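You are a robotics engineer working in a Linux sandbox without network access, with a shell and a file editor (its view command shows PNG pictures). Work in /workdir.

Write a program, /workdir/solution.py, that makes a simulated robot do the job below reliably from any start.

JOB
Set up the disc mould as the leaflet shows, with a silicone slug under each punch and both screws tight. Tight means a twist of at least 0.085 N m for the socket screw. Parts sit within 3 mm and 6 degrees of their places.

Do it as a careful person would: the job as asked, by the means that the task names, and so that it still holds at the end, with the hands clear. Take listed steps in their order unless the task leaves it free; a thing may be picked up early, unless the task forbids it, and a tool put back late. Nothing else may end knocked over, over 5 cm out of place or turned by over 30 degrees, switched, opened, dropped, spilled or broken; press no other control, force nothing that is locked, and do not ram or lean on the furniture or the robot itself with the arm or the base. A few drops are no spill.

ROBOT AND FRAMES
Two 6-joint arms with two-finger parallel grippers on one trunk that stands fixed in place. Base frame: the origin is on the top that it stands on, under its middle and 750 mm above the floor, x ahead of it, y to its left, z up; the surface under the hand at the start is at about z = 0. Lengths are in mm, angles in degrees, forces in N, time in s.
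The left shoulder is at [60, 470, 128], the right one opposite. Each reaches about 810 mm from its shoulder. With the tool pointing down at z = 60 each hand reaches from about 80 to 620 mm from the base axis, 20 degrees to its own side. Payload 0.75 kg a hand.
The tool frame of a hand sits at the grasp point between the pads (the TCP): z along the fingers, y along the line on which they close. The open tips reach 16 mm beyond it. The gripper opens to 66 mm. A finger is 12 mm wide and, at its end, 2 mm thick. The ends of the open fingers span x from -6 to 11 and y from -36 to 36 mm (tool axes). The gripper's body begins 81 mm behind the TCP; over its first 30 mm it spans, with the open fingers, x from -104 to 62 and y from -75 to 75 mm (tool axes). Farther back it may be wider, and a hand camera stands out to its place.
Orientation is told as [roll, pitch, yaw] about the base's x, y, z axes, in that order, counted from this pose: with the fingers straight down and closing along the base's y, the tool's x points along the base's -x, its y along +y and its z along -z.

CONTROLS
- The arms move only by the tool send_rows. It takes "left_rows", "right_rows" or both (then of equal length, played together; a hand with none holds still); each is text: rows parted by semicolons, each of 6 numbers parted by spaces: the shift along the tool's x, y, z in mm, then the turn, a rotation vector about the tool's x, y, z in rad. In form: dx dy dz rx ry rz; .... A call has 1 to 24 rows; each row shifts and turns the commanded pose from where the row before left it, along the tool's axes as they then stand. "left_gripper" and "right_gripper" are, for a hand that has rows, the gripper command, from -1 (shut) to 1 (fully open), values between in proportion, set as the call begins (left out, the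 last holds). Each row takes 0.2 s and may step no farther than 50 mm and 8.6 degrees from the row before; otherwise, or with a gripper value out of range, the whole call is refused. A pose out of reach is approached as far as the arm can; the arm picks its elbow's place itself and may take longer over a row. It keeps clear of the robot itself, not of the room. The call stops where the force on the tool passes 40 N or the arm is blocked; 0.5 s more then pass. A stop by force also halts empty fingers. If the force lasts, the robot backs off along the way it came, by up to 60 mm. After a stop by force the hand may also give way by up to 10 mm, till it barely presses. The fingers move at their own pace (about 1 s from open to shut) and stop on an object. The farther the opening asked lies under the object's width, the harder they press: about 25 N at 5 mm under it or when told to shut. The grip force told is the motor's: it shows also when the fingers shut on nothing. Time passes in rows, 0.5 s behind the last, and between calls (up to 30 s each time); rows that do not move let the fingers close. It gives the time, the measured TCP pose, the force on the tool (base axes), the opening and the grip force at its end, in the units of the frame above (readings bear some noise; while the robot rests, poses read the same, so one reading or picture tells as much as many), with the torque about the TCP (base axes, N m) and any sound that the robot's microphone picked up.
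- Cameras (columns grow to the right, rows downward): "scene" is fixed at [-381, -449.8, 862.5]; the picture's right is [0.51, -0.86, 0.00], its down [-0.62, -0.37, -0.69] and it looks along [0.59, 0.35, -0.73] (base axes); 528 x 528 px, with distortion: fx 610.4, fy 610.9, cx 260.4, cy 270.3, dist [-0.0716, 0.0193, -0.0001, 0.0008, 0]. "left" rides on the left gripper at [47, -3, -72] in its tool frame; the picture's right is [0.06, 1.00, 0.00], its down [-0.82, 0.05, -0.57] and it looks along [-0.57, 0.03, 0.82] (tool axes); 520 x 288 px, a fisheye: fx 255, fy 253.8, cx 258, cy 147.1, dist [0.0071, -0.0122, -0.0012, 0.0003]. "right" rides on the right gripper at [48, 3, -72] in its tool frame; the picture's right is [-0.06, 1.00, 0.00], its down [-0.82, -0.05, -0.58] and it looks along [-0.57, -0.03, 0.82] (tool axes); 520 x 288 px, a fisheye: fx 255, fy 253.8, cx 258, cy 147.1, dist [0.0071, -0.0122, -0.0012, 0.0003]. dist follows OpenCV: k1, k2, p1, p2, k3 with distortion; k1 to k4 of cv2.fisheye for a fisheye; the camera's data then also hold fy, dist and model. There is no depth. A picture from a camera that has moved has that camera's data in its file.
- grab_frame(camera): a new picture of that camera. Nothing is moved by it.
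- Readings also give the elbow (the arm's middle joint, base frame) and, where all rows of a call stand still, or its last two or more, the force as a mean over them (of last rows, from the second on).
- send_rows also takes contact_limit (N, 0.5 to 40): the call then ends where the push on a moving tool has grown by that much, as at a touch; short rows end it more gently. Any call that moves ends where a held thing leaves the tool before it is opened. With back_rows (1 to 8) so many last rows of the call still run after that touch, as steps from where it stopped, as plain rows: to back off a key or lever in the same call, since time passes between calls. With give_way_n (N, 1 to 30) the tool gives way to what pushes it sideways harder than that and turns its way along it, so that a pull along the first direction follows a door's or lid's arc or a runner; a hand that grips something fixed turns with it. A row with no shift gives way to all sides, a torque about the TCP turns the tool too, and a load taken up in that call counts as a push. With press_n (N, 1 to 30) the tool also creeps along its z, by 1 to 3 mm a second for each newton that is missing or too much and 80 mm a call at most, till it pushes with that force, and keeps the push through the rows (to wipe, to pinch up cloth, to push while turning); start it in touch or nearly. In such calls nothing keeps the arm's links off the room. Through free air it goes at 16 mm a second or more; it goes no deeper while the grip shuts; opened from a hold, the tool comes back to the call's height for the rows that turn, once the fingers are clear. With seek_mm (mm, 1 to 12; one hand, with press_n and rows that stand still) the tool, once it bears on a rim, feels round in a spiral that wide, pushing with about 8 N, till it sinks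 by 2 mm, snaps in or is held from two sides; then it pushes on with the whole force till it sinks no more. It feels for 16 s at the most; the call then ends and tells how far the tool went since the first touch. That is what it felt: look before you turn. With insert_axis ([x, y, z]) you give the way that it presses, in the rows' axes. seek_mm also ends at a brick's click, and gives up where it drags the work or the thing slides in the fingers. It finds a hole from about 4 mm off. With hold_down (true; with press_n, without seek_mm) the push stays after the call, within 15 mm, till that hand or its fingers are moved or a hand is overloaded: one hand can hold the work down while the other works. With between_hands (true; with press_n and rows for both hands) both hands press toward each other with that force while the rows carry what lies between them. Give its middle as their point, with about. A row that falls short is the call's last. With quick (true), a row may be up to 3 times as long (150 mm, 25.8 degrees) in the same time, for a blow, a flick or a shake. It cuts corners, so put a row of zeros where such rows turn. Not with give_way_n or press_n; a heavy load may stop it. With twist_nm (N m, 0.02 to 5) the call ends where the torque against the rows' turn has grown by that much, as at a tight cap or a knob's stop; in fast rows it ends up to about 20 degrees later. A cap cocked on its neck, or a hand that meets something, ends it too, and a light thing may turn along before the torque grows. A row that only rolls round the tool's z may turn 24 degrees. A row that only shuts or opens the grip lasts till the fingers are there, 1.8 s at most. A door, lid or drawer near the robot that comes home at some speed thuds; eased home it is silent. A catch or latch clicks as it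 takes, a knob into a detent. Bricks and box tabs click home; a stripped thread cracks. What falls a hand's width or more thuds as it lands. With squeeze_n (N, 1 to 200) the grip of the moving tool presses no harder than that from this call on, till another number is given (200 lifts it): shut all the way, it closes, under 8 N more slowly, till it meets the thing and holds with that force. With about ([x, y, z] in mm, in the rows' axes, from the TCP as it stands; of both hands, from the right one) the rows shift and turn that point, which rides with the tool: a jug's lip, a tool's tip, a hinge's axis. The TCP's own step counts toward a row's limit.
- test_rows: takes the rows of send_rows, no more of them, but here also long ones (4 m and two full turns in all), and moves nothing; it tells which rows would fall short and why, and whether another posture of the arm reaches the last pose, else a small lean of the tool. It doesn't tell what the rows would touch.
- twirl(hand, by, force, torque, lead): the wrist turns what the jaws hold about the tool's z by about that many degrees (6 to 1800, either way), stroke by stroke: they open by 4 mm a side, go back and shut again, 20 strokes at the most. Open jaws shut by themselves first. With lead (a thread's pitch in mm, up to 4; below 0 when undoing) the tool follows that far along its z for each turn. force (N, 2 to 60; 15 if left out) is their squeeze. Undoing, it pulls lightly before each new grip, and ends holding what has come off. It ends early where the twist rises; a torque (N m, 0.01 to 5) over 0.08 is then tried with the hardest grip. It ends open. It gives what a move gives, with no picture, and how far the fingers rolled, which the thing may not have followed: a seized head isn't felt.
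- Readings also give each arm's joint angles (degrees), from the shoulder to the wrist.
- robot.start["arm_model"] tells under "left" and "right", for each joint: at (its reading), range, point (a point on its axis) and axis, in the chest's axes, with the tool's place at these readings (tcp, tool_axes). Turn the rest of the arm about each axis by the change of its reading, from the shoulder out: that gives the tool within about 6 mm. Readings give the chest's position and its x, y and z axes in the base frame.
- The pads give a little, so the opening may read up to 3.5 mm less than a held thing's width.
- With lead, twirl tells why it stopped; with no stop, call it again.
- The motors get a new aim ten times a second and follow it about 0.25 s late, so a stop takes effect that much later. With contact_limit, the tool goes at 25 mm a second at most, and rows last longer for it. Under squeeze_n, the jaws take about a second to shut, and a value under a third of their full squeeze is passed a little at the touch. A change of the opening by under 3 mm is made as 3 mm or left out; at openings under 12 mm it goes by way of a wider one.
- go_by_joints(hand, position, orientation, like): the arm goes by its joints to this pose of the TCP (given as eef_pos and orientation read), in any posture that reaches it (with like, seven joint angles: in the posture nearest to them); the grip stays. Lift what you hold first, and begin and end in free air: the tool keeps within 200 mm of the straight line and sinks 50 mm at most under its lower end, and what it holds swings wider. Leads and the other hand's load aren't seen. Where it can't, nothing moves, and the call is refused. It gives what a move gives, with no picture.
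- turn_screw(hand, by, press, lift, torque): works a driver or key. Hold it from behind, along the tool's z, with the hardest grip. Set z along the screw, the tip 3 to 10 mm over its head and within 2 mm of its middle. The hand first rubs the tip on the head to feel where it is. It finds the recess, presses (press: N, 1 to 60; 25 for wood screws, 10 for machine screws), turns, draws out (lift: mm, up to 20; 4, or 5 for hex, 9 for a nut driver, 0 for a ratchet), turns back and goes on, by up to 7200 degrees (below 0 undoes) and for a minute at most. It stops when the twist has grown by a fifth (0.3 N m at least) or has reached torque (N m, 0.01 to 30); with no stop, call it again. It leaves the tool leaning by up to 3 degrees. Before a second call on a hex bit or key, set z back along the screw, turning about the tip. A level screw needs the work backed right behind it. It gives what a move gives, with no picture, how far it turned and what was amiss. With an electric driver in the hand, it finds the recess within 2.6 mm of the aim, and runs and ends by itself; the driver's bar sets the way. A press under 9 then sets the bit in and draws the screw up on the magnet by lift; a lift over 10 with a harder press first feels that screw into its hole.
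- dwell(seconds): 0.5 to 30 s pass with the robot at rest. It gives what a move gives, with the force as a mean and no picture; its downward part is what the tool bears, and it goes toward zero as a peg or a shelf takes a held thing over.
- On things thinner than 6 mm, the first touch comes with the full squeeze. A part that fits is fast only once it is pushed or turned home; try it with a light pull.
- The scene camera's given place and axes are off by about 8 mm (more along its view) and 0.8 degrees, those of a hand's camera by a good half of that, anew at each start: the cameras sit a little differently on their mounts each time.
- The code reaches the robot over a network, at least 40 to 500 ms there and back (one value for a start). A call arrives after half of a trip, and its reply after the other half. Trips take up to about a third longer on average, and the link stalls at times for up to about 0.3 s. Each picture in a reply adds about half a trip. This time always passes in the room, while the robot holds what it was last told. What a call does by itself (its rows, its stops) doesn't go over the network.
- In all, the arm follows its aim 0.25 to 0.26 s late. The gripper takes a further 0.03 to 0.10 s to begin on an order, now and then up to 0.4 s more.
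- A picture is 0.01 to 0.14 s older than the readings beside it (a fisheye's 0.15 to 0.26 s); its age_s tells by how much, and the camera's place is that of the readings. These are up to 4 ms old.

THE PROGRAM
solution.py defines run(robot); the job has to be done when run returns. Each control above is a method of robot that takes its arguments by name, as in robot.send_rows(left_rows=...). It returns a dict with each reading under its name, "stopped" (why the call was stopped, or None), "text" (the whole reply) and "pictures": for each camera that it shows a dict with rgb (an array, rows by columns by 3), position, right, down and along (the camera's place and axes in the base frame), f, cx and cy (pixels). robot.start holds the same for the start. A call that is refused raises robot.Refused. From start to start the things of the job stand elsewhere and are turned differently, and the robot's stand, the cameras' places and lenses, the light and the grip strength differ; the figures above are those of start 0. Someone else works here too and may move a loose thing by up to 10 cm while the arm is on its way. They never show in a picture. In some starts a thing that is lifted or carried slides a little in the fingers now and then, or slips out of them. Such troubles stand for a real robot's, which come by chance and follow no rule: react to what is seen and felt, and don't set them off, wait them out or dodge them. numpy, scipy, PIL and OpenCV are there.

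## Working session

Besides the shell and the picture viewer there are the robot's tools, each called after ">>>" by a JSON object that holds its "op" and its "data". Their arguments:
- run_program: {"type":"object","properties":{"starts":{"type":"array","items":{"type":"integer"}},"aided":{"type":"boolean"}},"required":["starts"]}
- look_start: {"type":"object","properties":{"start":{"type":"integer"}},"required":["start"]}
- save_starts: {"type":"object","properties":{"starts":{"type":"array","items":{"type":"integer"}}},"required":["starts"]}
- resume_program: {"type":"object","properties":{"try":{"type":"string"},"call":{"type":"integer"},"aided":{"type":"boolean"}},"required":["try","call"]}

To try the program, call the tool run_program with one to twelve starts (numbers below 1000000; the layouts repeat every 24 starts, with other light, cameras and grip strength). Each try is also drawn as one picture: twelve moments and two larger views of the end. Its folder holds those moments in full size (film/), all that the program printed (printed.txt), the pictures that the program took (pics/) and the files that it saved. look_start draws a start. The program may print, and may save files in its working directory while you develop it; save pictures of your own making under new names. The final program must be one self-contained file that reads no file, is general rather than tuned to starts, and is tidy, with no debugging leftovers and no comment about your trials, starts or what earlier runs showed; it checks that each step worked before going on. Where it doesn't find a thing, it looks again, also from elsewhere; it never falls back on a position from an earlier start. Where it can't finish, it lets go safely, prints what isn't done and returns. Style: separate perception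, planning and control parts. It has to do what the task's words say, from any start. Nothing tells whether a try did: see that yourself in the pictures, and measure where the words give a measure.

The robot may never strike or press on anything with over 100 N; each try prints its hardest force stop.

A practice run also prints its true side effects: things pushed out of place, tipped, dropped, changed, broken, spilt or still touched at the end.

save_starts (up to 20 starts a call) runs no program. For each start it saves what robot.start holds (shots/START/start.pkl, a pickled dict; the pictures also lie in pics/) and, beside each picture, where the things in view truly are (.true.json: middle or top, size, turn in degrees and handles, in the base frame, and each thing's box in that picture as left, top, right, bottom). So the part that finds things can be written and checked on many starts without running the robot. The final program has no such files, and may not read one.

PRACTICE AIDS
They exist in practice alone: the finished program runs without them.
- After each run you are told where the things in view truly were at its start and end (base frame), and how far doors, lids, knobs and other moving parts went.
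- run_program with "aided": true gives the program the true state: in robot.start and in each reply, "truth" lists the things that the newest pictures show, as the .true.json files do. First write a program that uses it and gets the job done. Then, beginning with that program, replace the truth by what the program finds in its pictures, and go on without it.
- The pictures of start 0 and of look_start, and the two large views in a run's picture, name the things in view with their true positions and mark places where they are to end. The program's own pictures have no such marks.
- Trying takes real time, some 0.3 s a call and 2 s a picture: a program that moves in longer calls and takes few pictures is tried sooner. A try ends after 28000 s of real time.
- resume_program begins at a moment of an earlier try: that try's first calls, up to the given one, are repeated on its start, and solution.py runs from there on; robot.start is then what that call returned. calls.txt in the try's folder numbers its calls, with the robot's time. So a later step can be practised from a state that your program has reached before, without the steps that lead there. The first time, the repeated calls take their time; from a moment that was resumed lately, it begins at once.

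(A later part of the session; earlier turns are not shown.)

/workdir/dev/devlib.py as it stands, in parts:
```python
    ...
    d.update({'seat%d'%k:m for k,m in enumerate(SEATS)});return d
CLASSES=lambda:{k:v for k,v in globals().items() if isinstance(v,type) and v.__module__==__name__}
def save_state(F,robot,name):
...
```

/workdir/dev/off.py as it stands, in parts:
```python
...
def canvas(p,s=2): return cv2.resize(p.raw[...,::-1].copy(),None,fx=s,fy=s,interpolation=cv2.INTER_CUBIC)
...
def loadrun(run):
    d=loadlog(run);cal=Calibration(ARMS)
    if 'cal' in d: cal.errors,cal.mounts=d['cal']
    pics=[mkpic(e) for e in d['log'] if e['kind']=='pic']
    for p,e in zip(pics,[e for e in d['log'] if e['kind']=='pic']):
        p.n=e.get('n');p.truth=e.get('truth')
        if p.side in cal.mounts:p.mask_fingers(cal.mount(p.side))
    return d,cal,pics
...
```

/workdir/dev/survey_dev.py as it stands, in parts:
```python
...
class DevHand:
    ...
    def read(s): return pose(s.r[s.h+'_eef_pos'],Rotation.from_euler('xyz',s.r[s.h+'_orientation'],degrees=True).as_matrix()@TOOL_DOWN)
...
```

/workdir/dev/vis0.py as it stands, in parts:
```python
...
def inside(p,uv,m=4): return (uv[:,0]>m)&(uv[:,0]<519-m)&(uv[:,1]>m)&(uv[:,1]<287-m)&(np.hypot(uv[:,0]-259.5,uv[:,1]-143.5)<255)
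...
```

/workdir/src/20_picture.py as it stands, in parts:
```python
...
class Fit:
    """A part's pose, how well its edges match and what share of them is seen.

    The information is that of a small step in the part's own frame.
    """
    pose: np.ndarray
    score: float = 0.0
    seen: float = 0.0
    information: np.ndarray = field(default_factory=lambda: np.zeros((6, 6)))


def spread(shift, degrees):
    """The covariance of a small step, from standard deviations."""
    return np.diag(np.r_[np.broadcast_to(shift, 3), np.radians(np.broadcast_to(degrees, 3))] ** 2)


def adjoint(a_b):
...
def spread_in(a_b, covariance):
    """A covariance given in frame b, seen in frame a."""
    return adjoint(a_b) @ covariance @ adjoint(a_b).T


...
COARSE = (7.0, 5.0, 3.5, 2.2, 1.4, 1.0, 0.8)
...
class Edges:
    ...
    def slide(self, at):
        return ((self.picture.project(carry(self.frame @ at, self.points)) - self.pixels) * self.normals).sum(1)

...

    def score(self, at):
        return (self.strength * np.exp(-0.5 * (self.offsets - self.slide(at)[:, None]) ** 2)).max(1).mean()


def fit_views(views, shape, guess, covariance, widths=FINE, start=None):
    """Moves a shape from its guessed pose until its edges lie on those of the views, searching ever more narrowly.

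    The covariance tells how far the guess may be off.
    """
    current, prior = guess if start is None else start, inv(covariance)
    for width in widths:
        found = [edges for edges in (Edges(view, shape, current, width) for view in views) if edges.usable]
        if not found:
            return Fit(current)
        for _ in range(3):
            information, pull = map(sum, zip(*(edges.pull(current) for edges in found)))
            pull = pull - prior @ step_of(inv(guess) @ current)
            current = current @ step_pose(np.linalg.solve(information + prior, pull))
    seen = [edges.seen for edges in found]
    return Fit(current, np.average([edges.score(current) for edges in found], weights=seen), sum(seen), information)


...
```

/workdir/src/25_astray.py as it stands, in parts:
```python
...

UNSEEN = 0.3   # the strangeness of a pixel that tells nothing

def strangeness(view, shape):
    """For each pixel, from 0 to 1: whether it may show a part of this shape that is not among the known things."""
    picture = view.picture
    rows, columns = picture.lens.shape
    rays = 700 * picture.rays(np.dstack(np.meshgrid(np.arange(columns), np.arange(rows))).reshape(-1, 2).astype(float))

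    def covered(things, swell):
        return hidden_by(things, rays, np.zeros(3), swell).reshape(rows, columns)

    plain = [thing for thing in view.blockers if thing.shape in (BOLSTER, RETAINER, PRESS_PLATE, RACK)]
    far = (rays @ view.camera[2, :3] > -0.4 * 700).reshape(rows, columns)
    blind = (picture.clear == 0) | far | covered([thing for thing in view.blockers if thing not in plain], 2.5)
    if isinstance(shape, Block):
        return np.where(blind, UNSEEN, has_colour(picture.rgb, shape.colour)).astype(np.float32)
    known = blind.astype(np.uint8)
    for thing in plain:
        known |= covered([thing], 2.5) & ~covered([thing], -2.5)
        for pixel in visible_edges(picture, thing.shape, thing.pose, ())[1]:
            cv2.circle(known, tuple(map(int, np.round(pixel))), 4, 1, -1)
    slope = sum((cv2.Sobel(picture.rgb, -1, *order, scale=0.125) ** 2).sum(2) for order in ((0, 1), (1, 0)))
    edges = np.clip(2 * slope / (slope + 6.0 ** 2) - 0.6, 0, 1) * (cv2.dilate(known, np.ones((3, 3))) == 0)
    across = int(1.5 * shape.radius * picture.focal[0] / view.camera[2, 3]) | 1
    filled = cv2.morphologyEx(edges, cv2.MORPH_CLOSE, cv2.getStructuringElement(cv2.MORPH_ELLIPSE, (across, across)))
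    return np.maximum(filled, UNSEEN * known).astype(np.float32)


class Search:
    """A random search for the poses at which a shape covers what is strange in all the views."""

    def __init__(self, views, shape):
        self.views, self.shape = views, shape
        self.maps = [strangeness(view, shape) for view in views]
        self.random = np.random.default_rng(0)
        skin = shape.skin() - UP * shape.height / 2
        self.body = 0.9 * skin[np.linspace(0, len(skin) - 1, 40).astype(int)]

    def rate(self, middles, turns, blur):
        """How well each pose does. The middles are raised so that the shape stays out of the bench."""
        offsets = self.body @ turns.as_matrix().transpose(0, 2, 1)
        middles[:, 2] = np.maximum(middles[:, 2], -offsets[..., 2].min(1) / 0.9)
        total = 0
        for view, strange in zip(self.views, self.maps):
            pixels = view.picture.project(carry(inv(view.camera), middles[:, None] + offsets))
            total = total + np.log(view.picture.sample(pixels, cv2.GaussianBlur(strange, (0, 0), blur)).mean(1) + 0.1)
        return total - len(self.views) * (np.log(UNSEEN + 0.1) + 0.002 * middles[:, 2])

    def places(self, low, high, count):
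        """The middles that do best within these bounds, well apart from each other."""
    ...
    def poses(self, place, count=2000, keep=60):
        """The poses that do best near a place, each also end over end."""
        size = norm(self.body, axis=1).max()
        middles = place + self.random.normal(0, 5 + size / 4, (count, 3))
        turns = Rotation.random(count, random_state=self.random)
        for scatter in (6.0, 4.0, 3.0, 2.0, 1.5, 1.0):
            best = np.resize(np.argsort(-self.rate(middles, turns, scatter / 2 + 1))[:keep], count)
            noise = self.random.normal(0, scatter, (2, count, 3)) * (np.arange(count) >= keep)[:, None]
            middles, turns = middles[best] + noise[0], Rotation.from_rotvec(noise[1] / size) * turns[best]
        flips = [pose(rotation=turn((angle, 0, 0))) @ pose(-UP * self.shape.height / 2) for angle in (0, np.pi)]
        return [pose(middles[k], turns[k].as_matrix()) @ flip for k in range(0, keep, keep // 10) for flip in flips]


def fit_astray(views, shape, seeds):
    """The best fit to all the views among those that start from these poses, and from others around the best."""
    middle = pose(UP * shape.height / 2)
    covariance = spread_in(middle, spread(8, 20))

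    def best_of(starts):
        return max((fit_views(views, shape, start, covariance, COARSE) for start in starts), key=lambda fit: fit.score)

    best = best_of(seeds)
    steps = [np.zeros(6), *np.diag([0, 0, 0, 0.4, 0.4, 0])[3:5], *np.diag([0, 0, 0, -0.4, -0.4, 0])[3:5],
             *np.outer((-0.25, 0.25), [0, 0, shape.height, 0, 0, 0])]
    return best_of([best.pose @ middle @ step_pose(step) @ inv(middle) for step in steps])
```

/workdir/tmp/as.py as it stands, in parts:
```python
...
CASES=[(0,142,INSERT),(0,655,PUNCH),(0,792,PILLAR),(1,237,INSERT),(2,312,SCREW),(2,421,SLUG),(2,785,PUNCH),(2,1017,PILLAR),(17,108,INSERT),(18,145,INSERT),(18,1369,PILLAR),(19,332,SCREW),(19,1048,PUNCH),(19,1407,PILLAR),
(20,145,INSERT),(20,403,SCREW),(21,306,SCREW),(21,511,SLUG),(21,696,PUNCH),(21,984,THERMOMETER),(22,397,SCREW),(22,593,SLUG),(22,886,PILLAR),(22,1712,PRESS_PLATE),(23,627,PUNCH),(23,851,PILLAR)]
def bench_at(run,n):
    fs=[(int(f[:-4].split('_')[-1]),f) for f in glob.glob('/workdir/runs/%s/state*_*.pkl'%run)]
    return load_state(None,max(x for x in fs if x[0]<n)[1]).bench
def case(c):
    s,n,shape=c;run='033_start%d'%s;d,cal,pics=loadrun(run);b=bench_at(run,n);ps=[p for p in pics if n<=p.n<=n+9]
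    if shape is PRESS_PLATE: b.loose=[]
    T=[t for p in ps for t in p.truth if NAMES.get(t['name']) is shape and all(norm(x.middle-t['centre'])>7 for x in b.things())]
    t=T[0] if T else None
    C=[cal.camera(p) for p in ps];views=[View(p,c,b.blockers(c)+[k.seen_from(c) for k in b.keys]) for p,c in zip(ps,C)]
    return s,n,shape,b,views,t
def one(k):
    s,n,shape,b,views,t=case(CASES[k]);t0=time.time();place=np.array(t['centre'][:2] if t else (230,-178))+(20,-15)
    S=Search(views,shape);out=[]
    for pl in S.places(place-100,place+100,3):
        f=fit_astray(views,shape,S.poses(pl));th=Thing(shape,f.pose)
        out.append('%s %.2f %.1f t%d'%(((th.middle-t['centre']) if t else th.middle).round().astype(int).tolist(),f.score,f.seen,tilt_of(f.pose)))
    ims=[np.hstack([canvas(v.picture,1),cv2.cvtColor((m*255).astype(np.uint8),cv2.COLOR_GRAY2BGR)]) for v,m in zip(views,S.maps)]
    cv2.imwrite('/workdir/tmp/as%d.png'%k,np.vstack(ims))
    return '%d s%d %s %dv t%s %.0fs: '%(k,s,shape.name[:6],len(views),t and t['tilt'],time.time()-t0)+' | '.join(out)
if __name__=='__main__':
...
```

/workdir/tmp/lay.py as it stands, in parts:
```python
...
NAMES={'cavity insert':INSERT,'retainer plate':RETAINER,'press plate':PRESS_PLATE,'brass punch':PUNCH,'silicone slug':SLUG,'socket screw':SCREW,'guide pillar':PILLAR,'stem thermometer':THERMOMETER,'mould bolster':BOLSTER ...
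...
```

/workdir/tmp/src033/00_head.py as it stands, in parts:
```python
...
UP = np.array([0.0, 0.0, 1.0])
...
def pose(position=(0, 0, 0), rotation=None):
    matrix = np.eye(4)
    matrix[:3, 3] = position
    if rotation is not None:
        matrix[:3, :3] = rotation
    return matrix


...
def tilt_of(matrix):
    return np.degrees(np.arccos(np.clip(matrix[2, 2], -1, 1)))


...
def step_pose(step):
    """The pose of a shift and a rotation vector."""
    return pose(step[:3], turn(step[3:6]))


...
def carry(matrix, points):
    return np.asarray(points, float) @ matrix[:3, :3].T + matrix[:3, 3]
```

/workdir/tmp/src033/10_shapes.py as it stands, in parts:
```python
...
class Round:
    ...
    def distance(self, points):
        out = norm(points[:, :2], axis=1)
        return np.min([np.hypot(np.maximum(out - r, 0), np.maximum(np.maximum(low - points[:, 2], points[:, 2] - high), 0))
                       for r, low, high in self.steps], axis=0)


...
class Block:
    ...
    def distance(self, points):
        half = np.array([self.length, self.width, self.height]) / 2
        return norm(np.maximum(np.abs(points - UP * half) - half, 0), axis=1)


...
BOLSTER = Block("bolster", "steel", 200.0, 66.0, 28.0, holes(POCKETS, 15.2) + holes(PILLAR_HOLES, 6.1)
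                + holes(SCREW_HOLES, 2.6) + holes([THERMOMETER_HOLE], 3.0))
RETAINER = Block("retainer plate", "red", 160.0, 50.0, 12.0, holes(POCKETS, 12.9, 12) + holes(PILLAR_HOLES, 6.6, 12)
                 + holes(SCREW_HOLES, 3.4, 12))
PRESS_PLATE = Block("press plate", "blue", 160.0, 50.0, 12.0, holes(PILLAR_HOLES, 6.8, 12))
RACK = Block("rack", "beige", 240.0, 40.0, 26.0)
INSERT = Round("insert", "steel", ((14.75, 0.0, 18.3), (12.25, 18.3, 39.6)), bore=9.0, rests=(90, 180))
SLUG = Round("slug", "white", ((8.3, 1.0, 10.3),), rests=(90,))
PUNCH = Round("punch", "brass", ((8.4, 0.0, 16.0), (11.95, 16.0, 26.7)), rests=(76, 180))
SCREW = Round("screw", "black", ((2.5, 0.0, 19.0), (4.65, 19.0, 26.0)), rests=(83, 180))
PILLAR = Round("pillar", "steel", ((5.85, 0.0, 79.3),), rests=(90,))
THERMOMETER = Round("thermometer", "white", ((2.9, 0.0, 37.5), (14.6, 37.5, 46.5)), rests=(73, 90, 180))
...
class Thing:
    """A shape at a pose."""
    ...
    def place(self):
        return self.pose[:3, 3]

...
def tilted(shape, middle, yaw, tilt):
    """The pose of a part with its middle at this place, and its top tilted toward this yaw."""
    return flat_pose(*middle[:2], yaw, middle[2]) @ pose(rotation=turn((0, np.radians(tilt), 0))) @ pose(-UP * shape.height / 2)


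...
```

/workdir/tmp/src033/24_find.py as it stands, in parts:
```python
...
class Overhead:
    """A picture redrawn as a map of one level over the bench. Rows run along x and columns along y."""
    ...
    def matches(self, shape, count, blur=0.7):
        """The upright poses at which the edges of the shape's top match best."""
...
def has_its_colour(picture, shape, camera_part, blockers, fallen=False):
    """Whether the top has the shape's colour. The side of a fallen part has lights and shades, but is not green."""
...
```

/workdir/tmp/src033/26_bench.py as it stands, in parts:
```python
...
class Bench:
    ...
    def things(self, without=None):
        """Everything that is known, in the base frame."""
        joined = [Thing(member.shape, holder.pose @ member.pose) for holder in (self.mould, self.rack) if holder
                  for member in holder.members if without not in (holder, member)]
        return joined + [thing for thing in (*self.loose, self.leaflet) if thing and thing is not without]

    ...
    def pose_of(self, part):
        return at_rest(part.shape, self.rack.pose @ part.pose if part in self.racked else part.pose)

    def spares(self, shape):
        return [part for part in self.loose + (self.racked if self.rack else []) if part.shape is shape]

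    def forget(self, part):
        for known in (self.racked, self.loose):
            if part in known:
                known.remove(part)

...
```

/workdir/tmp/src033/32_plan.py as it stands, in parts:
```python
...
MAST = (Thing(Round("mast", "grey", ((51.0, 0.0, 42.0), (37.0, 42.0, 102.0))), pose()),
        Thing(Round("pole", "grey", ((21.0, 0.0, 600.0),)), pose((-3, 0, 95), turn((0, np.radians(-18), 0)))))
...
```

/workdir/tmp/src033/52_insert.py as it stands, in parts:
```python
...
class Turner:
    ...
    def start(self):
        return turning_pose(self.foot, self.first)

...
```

```bash
cd /workdir && python - <<'E'
s=open('tmp/as.py').read()
a=s.index('CASES=');b=s.index('def bench_at')
s=s[:a]+'''CASES=[(0,142,INSERT,(92,57,15),90),(0,655,PUNCH,(128,-151,11),76),(0,792,PILLAR,(269,-150,40),0),(1,237,INSERT,(83,267,32),0),(2,312,SCREW,(229,-178,4),83),(2,421,SLUG,(331,-58,8),90),(2,785,PUNCH,(183,-202,11),76),(2,1017,PILLAR,(274,-261,66),0),(17,108,INSERT,(57,133,24),49),(18,145,INSERT,(47,129,20),0),(18,1369,PILLAR,(314,-97,40),0),(19,332,SCREW,(141,-10,49),55),(19,1048,PUNCH,(199,-179,11),76),(19,1407,PILLAR,(293,-288,66),0),
(20,145,INSERT,(10,114,15),90),(20,403,SCREW,(299,-190,4),83),(21,306,SCREW,(280,-106,13),0),(21,511,SLUG,(199,-164,8),90),(21,696,PUNCH,(78,-117,11),76),(21,984,THERMOMETER,(279,-218,23),18),(22,397,SCREW,(279,-118,13),0),(22,593,SLUG,(260,-232,6),0),(22,886,PILLAR,(322,-197,66),0),(22,1712,PRESS_PLATE,(130,-6,24),55),(23,627,PUNCH,(154,-122,11),76),(23,851,PILLAR,(346,-130,40),0)]
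'''+s[b:]
a=s.index("    s,n,shape=c;");b=s.index("    C=[cal")
s=s[:a]+'''    s,n,shape,cen,tilt=c;run='033_start%d'%s;d,cal,pics=loadrun(run);b=bench_at(run,n);ps=[p for p in pics if n<=p.n<=n+9]
    t=dict(centre=np.array(cen,float),tilt=tilt)
    now=[np.array(x['centre']) for p in ps for x in p.truth if NAMES.get(x['name']) is shape and norm(np.subtract(x['centre'],cen))>3]
    for part in b.spares(shape):
        if all(norm(Thing(shape,b.pose_of(part)).middle-x)>12 for x in now): b.forget(part)
'''+s[b:]
s=s.replace("(th.middle-t['centre']) if t else th.middle","th.middle-t['centre']")
open('tmp/as.py','w').write(s)
E
OMP_NUM_THREADS=1 OPENBLAS_NUM_THREADS=1 timeout 500 python tmp/as.py
```

```text
0 s0 insert 4v t90 11s: [0, -1, -1] 0.67 3.8 t88 | [-4, -3, 8] 0.43 3.7 t134 | [0, -1, -1] 0.67 3.8 t88
1 s0 punch 3v t76 7s: [-2, -1, 0] 0.72 2.0 t75 | [55, 87, 12] 0.43 1.1 t121 | [49, 83, 13] 0.44 1.3 t133
2 s0 pillar 3v t0 7s: [-15, -3, -11] 0.28 3.0 t152 | [6, 24, 7] 0.49 2.3 t43 | [8, 20, 5] 0.51 2.6 t142
3 s1 insert 4v t0 9s: [7, 0, -6] 0.83 2.4 t176 | [59, 148, -22] 0.46 1.6 t162 | [-79, 152, -23] 0.61 0.9 t72
4 s2 screw 4v t83 6s: [0, -1, 1] 0.80 4.0 t79 | [-77, 56, 12] 0.00 0.0 t139 | [42, -53, 11] 0.97 0.5 t158
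5 s2 slug 4v t90 5s: [-9, 1, 2] 0.77 4.0 t96 | [131, -25, -4] 0.00 0.0 t0 | [97, 66, -4] 0.00 0.0 t0
6 s2 punch 4v t76 7s: [-9, 2, -1] 0.76 2.0 t78 | [-9, 2, -1] 0.76 2.0 t78 | [-35, 84, 4] 0.00 0.0 t13
7 s2 pillar 4v t0 8s: [-9, 2, -43] 0.66 1.6 t1 | [15, -103, -28] 0.41 2.7 t138 | [-9, 2, -42] 0.67 1.7 t1
8 s17 insert 4v t49 10s: [7, -26, -6] 0.43 4.0 t91 | [7, -26, -10] 0.48 4.0 t69 | [6, -26, -7] 0.46 4.0 t100
9 s18 insert 4v t0 11s: [0, 1, -1] 0.76 4.0 t0 | [0, 1, -1] 0.75 4.0 t0 | [0, 1, -1] 0.75 4.0 t0
10 s18 pillar 4v t0 5s: [96, 62, -35] 0.00 0.0 t90 | [0, 39, -43] 0.95 0.2 t78 | [26, 68, -31] 0.54 0.6 t89
11 s19 screw 4v t55 4s: [-23, 23, -45] 0.00 0.0 t80 | [-8, 7, -29] 0.00 0.0 t148 | [34, -45, -45] 0.00 0.0 t84
12 s19 punch 3v t76 6s: [7, 4, -2] 0.62 2.2 t73 | [-100, 126, 15] 0.31 1.6 t44 | [-36, 83, -2] 0.00 0.0 t76
13 s19 pillar 4v t0 8s: [15, -31, -74] 0.76 1.0 t22 | [-85, 119, -51] 0.61 1.9 t53 | [13, -35, -74] 0.82 1.7 t158
14 s20 insert 4v t90 11s: [-3, 2, -1] 0.66 3.4 t88 | [-84, -69, -22] 0.39 3.4 t131 | [-81, -76, -16] 0.37 3.1 t88
15 s20 screw 4v t83 6s: [-6, -29, 26] 0.30 2.5 t29 | [-78, 68, 0] 0.34 2.7 t110 | [114, -36, 0] 0.00 0.0 t84
16 s21 screw 4v t0 7s: [3, 2, 0] 0.71 4.0 t2 | [-40, 49, -12] 0.41 1.4 t127 | [-81, 72, -6] 0.00 0.0 t78
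17 s21 slug 4v t90 8s: [2, 1, 1] 0.76 4.0 t93 | [-44, 135, -11] 0.48 1.1 t38 | [26, 86, -3] 0.37 2.8 t51
18 s21 punch 4v t76 14s: [3, 0, 0] 0.68 4.0 t76 | [62, 109, 16] 0.44 2.1 t87 | [66, 118, 4] 0.42 1.6 t27
19 s21 thermo 4v t18 8s: [19, -9, -9] 0.44 1.9 t39 | [7, -4, -1] 0.55 2.2 t22 | [18, 2, -5] 0.54 0.8 t134
20 s22 screw 4v t0 9s: [-4, 3, -1] 0.68 4.0 t21 | [-69, 90, -4] 0.42 2.0 t86 | [43, -126, -1] 0.00 0.0 t131
21 s22 slug 4v t0 10s: [-6, 1, 4] 0.64 2.0 t129 | [66, -82, 8] 0.00 0.0 t112 | [70, -132, 12] 0.00 0.0 t114
22 s22 pillar 4v t0 16s: [-4, 1, -45] 0.47 2.1 t4 | [-4, 1, -45] 0.47 2.1 t175 | [18, 22, -47] 0.45 2.0 t87
23 s22 press  4v t55 20s: [-5, -1, -1] 0.76 1.9 t55 | [-5, -1, -1] 0.76 1.9 t55 | [-5, -1, -1] 0.76 1.9 t55
24 s23 punch 4v t76 12s: [-1, 0, 0] 0.70 4.0 t76 | [-38, 79, -15] 0.18 4.0 t98 | [48, 27, 7] 0.70 0.4 t28
25 s23 pillar 4v t0 10s: [34, 17, -50] 0.58 0.5 t72 | [-10, -9, -9] 0.46 2.0 t26 | [2, -13, -21] 0.66 1.7 t32
```

```bash
cd /workdir && cat > tmp/asv.py <<'E'
import cv2,sys,numpy as np
ims=[cv2.imread('/workdir/tmp/as%s.png'%k)[:576] for k in sys.argv[1:]]
ims=[np.hstack([i[:,80:440],i[:,600:960]]) for i in ims]
for i,k in zip(ims,sys.argv[1:]): cv2.putText(i,k,(5,20),0,.7,(0,255,255),2)
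cv2.imwrite('/workdir/tmp/v.png',np.vstack([np.hstack(ims[i:i+2]) for i in range(0,len(ims),2)]))
E
python tmp/asv.py 2 7 8 15 22 19
```

```text
(no output)
```

View /workdir/tmp/v.png

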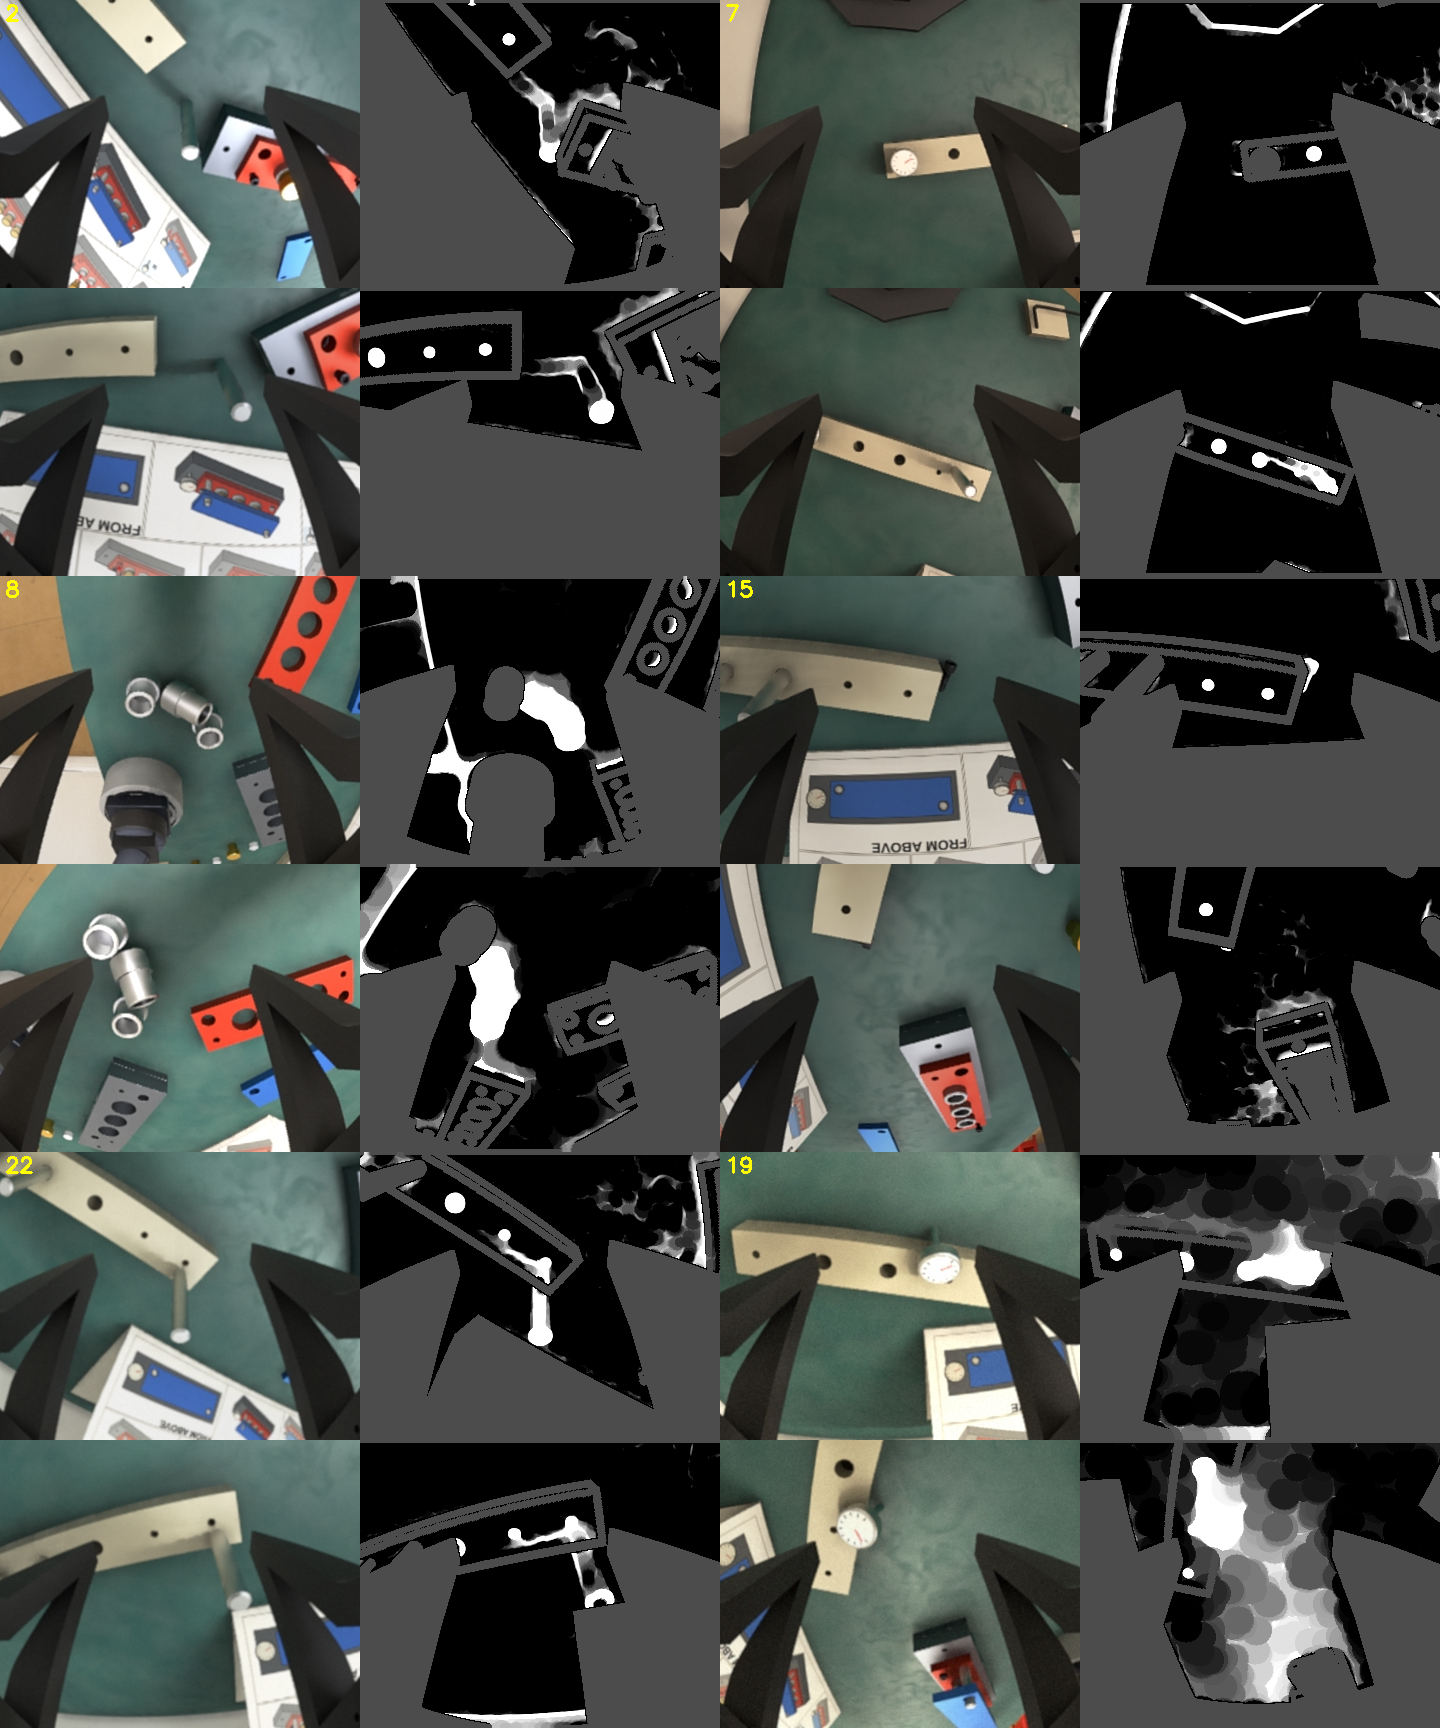

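```bash
cd /workdir && python - <<'E'
p='src/25_astray.py';s=open(p).read()
s=s.replace("edges = np.clip(2 * slope / (slope + 6.0 ** 2) - 0.6, 0, 1) * (cv2.dilate(known, np.ones((3, 3))) == 0)",
"""grain = max(6.0 ** 2, 16 * np.median(slope[~blind])) if not blind.all() else 1.0
    edges = np.clip(2 * slope / (slope + grain) - 0.6, 0, 1) * (cv2.dilate(known, np.ones((3, 3))) == 0)""")
a=s.index('def fit_astray')
s=s[:a]+'''def standing_poses(views, shape, level):
    """The poses at which single views show the top of a shape that stands at this level."""
    cell = 2.5 if isinstance(shape, Block) else 1.0
    return [guess for view in views
            for guess in Overhead(view.picture, view.camera, level + shape.height, cell).matches(shape, 5)
            if has_its_colour(view.picture, shape, inv(view.camera) @ guess, view.blockers)]


def sinks_into(things, part):
    middle = UP * part.shape.height / 2
    skin = part.shape.skin() - middle
    core = carry(part.pose, middle + skin - np.sign(skin) * np.minimum(np.abs(skin), 4))
    return core[:, 2].min() < -1 or any(thing.shape.distance(carry(inv(thing.pose), core)).min() == 0 for thing in things)


def find_astray(views, shape, place, others):
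    """The best fit to all the views of a part near a place: it may stand, lie or lean, also on the other things."""
    middle = pose(UP * shape.height / 2)

    def fits_from(starts, degrees):
        starts = [start for start in starts if norm((start[:3, 3] - place)[:2]) < 170]
        fits = [fit_views(views, shape, start, spread_in(middle, spread(8, degrees)), COARSE) for start in starts]
        return [fit for fit in fits if fit.seen > 1.3 and not sinks_into(others, Thing(shape, fit.pose))]

    def best_of(fits):
        return sorted(fits, key=lambda fit: -fit.support)[:1]

    levels = {round(thing.place[2] + thing.shape.height) for thing in others if thing.shape in PLAIN
              and thing.shape.distance(carry(inv(thing.pose), [place * (1, 1, 0)]))[0] < 100}
    fits = fits_from([guess for level in {0} | levels for guess in standing_poses(views, shape, level)], (0.5, 0.5, 5))
    search = Search(views, shape)
    steps = [*np.diag([0, 0, 0, 0.4, 0.4, 0])[3:5], *np.diag([0, 0, 0, -0.4, -0.4, 0])[3:5],
             *np.outer((-0.25, 0, 0.25), [0, 0, shape.height, 0, 0, 0])]
    for spot in search.places(place[:2] - 100, place[:2] + 100, 3):
        for fit in best_of(fits_from(search.poses(spot), 20)):
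            fits += fits_from([fit.pose @ middle @ step_pose(step) @ inv(middle) for step in steps], 20)
    return best_of([fit for fit in fits if fit.score > 0.55])
'''
s=s.replace("if thing.shape in (BOLSTER, RETAINER, PRESS_PLATE, RACK)]","if thing.shape in PLAIN]")
s=s.replace("UNSEEN = 0.3 ","PLAIN = (BOLSTER, RETAINER, PRESS_PLATE, RACK)   # things against which a part shows\nUNSEEN = 0.3 ")
open(p,'w').write(s)
p='src/20_picture.py';s=open(p).read()
s=s.replace('''    information: np.ndarray = field(default_factory=lambda: np.zeros((6, 6)))
''','''    information: np.ndarray = field(default_factory=lambda: np.zeros((6, 6)))
    points: int = 0

    @property
    def support(self):
        """How many more edge points match than would by chance."""
        return self.points * (self.score - 0.45)
''')
s=s.replace('''    seen = [edges.seen for edges in found]
    return Fit(current, np.average([edges.score(current) for edges in found], weights=seen), sum(seen), information)''','''    matches = np.hstack([edges.matches(current) for edges in found])
    return Fit(current, matches.mean(), sum(edges.seen for edges in found), information, len(matches))''')
s=s.replace('''    def score(self, at):
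        return (self.strength * np.exp(-0.5 * (self.offsets - self.slide(at)[:, None]) ** 2)).max(1).mean()''','''    def matches(self, at):
        return (self.strength * np.exp(-0.5 * (self.offsets - self.slide(at)[:, None]) ** 2)).max(1)''')
open(p,'w').write(s)
s=open('tmp/as.py').read()
a=s.index("    S=Search");b=s.index("    return '%d s%d")
s=s[:a]+'''    out=[];sh=globals()[os.environ['SH']] if 'SH' in os.environ else shape
    for f in find_astray(views,sh,np.r_[place,0],[*b.things(),*MAST]):
        th=Thing(sh,f.pose);out.append('%s %.2f %.1f sup %.0f t%d'%((th.middle-t['centre']).round().astype(int).tolist(),f.score,f.seen,f.support,tilt_of(f.pose)))
'''+s[b:]
open('tmp/as.py','w').write('import os\n'+s)
E
OMP_NUM_THREADS=1 OPENBLAS_NUM_THREADS=1 timeout 560 python tmp/as.py
```

```text
0 s0 insert 4v t90 12s: [0, -1, -1] 0.67 3.8 sup 102 t88
1 s0 punch 3v t76 8s: [-2, -1, 0] 0.72 2.0 sup 56 t74
2 s0 pillar 3v t0 8s: [-4, -2, -1] 0.71 3.0 sup 73 t0
3 s1 insert 4v t0 7s: [6, 0, 1] 0.72 2.7 sup 136 t1
4 s2 screw 4v t83 10s: [0, -1, 1] 0.80 4.0 sup 89 t79
5 s2 slug 4v t90 6s: [-8, 2, 2] 0.74 4.0 sup 65 t99
6 s2 punch 4v t76 10s: [-9, 2, -1] 0.76 2.0 sup 78 t78
7 s2 pillar 4v t0 9s: [-10, 2, 0] 0.81 2.2 sup 76 t0
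8 s17 insert 4v t49 16s: [9, -26, -5] 0.69 4.0 sup 180 t0
9 s18 insert 4v t0 15s: [0, 1, -1] 0.75 4.0 sup 232 t0
10 s18 pillar 4v t0 5s: 
11 s19 screw 4v t55 6s: 
12 s19 punch 3v t76 6s: [7, 4, -2] 0.61 2.2 sup 42 t73
13 s19 pillar 4v t0 8s: [8, 4, 0] 0.73 3.5 sup 91 t0
14 s20 insert 4v t90 14s: [-3, 2, -1] 0.66 3.4 sup 88 t88
15 s20 screw 4v t83 8s: 
16 s21 screw 4v t0 10s: [3, 2, 0] 0.71 4.0 sup 55 t2
17 s21 slug 4v t90 7s: [3, 1, 1] 0.76 4.0 sup 68 t86
18 s21 punch 4v t76 9s: [3, 0, 0] 0.67 4.0 sup 102 t76
19 s21 thermo 4v t18 8s: 
20 s22 screw 4v t0 8s: [-6, 0, 0] 0.72 4.0 sup 57 t4
21 s22 slug 4v t0 9s: [-6, 0, 1] 0.81 2.0 sup 40 t0
22 s22 pillar 4v t0 11s: [-5, 0, -1] 0.66 3.4 sup 68 t0
23 s22 press  4v t55 15s: [-5, -1, -1] 0.76 1.9 sup 100 t55
24 s23 punch 4v t76 9s: 
25 s23 pillar 4v t0 9s: [0, 1, -2] 0.76 2.0 sup 58 t0
```

```bash
cd /workdir && cat > tmp/as2.py <<'E'
__name__='x'
exec(open('/workdir/tmp/as.py').read().replace("type) and v.__module__==__name__","type)"))
for k in map(int,sys.argv[1:]):
    s,n,shape,b,views,t=case(CASES[k]);place=t['centre'][:2]+(20,-15);S=Search(views,shape);middle=pose(UP*shape.height/2)
    for spot in S.places(place-100,place+100,3):
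        P=S.poses(spot);F=sorted((fit_views(views,shape,p,spread_in(middle,spread(8,20)),COARSE) for p in P),key=lambda f:-f.support)
        print(k,(spot-t['centre']).round(),[((Thing(shape,p).middle-t['centre']).round().tolist(),round(tilt_of(p))) for p in P[:6:2]])
        for f in F[:3]: print('    ',(Thing(shape,f.pose).middle-t['centre']).round(),'%.2f %.1f t%d'%(f.score,f.seen,tilt_of(f.pose)),sinks_into(b.things(),Thing(shape,f.pose)))
    ims=[np.hstack([canvas(v.picture,1),cv2.cvtColor((m*255).astype(np.uint8),cv2.COLOR_GRAY2BGR)]) for v,m in zip(views,S.maps)]
    cv2.imwrite('/workdir/tmp/as%d.png'%k,np.vstack(ims))
E
python tmp/as2.py 24 19 && python tmp/asv.py 24 19
```

```text
24 [-3. -4.  5.] [([-3.0, -3.0, 5.0], 165), ([-3.0, -3.0, 5.0], 163), ([-3.0, -4.0, 5.0], 159)]
     [ -3.  -0. -10.] 0.42 4.0 t21 True
     [  2.  -3. -11.] 0.41 4.0 t19 True
     [ 1. -3. -4.] 0.40 4.0 t34 True
24 [45. 26.  7.] [([48.0, 28.0, 4.0], 53), ([48.0, 27.0, 5.0], 31), ([47.0, 28.0, 4.0], 46)]
     [48. 28.  4.] 0.00 0.0 t53 True
     [48. 28.  4.] 0.00 0.0 t126 True
     [48. 27.  5.] 0.00 0.0 t31 True
24 [57. 82. -1.] [([58.0, 96.0, -1.0], 78), ([58.0, 75.0, -1.0], 79), ([59.0, 85.0, -1.0], 78)]
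     [58. 96. -1.] 0.00 0.0 t78 True
     [58. 96. -1.] 0.00 0.0 t101 True
     [58. 75. -1.] 0.00 0.0 t79 True
19 [ 22.  -3. -12.] [([25.0, -5.0, -13.0], 74), ([25.0, -4.0, -13.0], 71), ([23.0, -11.0, -12.0], 76)]
     [ 25.  -5. -13.] 0.00 0.0 t106 True
     [ 25.  -4. -13.] 0.00 0.0 t108 True
     [ 23. -11. -12.] 0.00 0.0 t103 True
19 [ 16.  32. -11.] [([24.0, 12.0, -6.0], 48), ([23.0, 11.0, -5.0], 47), ([22.0, 9.0, -4.0], 42)]
     [15.  9. -2.] 0.65 3.0 t27 True
     [15.  9. -2.] 0.64 3.0 t27 True
     [15.  9. -2.] 0.64 3.0 t27 True
19 [ 12. -38.  29.] [([22.0, -11.0, -10.0], 70), ([23.0, -10.0, -9.0], 63), ([23.0, -10.0, -9.0], 71)]
     [ 22. -11. -10.] 0.00 0.0 t109 True
     [ 23. -10.  -9.] 0.00 0.0 t116 True
     [ 23. -10.  -9.] 0.00 0.0 t109 True
```

View /workdir/tmp/v.png

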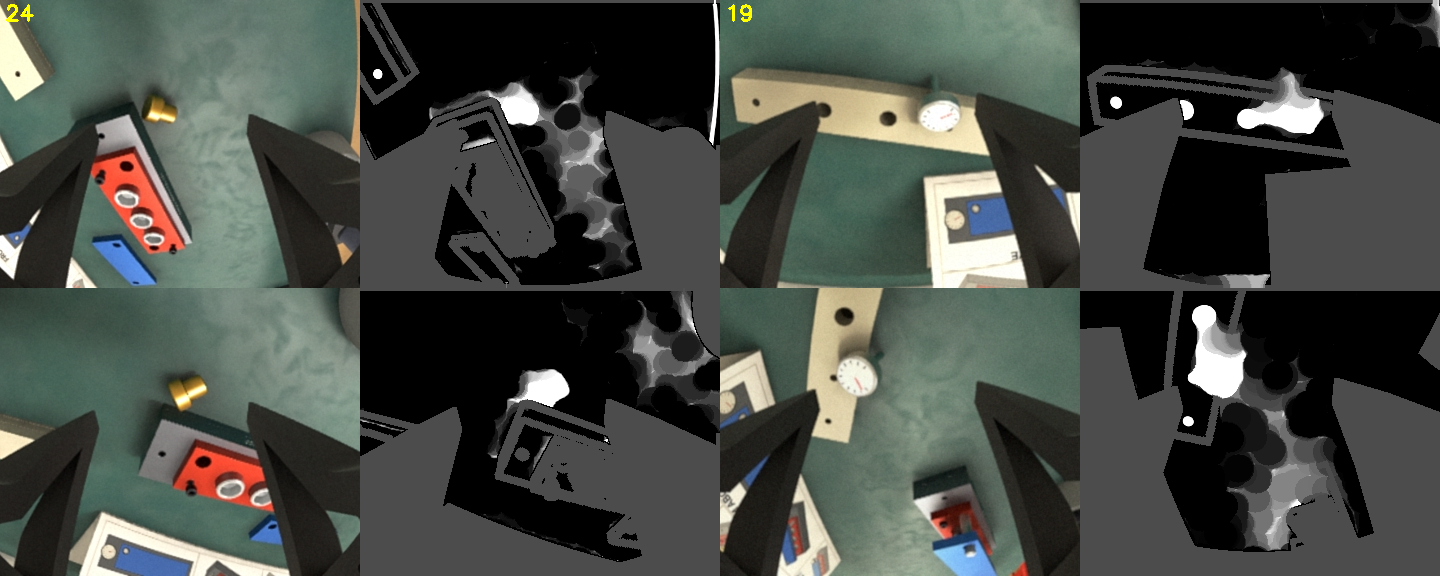

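```bash
cd /workdir && python - <<'E'
p='src/25_astray.py';s=open(p).read()
s=s.replace('''        """The poses that do best near a place, each also end over end."""''','''        """The poses that do best near a place, each also end over end; for a turned part also all ways round there."""''')
s=s.replace('''        return [pose(middles[k], turns[k].as_matrix()) @ flip for k in range(0, keep, keep // 10) for flip in flips]''',
'''        poses = [pose(middles[k], turns[k].as_matrix()) @ flip for k in range(0, keep, keep // 6) for flip in flips]
        ways = [(yaw, tilt) for tilt, step in ((18, 72), (54, 40), (88, 30), (126, 45), (165, 120)) for yaw in range(0, 360, step)]
        return poses + [tilted(self.shape, middles[0], *way) for way in ways if self.shape.rests]''')
s=s.replace('''    def __init__(self, views, shape):
        self.views, self.shape = views, shape
''','''    def __init__(self, views, shape, others):
        self.views, self.shape, self.others = views, shape, others
''')
s=s.replace('''        total = 0
''','''        total = -9.0 * inside(self.others, middles)
''')
s=s.replace('''def sinks_into(things, part):''','''def inside(things, points):
    return np.any([thing.shape.distance(carry(inv(thing.pose), points)) == 0 for thing in things], axis=0)


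def sinks_into(things, part):''')
s=s.replace("any(thing.shape.distance(carry(inv(thing.pose), core)).min() == 0 for thing in things)","inside(things, core).any()")
s=s.replace("search = Search(views, shape)","search = Search(views, shape, others)")
open(p,'w').write(s)
E
OMP_NUM_THREADS=1 OPENBLAS_NUM_THREADS=1 timeout 560 python tmp/as.py
```

```text
0 s0 insert 4v t90 18s: [0, -1, -1] 0.67 3.8 sup 102 t88
1 s0 punch 3v t76 13s: [-2, -1, 0] 0.72 2.0 sup 57 t75
2 s0 pillar 3v t0 15s: [-4, -2, -1] 0.71 3.0 sup 73 t0
3 s1 insert 4v t0 10s: [6, 0, 1] 0.71 2.7 sup 134 t1
4 s2 screw 4v t83 18s: [0, 0, 0] 0.80 4.0 sup 89 t81
5 s2 slug 4v t90 15s: [-9, 1, 2] 0.77 4.0 sup 73 t96
6 s2 punch 4v t76 18s: [-9, 2, -1] 0.76 2.0 sup 77 t78
7 s2 pillar 4v t0 16s: [-10, 2, 0] 0.81 2.2 sup 76 t0
8 s17 insert 4v t49 23s: [9, -26, -5] 0.69 4.0 sup 180 t0
9 s18 insert 4v t0 22s: [0, 1, -1] 0.76 4.0 sup 235 t0
10 s18 pillar 4v t0 6s: 
11 s19 screw 4v t55 12s: [0, -5, 5] 0.56 4.0 sup 24 t8
12 s19 punch 3v t76 11s: [7, 4, -2] 0.62 2.2 sup 43 t73
13 s19 pillar 4v t0 14s: [8, 4, 0] 0.73 3.5 sup 91 t0
14 s20 insert 4v t90 24s: [-3, 2, -1] 0.66 3.4 sup 88 t88
15 s20 screw 4v t83 16s: [-6, -1, 2] 0.72 1.5 sup 24 t84
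16 s21 screw 4v t0 16s: [3, 2, 0] 0.71 4.0 sup 55 t2
17 s21 slug 4v t90 9s: [3, 1, 1] 0.76 4.0 sup 68 t86
18 s21 punch 4v t76 17s: [3, 0, 0] 0.68 4.0 sup 102 t76
19 s21 thermo 4v t18 18s: 
20 s22 screw 4v t0 16s: [-6, 0, 0] 0.72 4.0 sup 57 t4
21 s22 slug 4v t0 16s: [-6, 1, 3] 0.91 2.0 sup 50 t161
22 s22 pillar 4v t0 18s: [-5, 0, -1] 0.66 3.4 sup 68 t0
23 s22 press  4v t55 13s: [-5, -1, -1] 0.76 1.9 sup 100 t55
24 s23 punch 4v t76 16s: [-1, 0, 0] 0.70 4.0 sup 108 t76
25 s23 pillar 4v t0 14s: [0, 1, -2] 0.76 2.0 sup 58 t0
```

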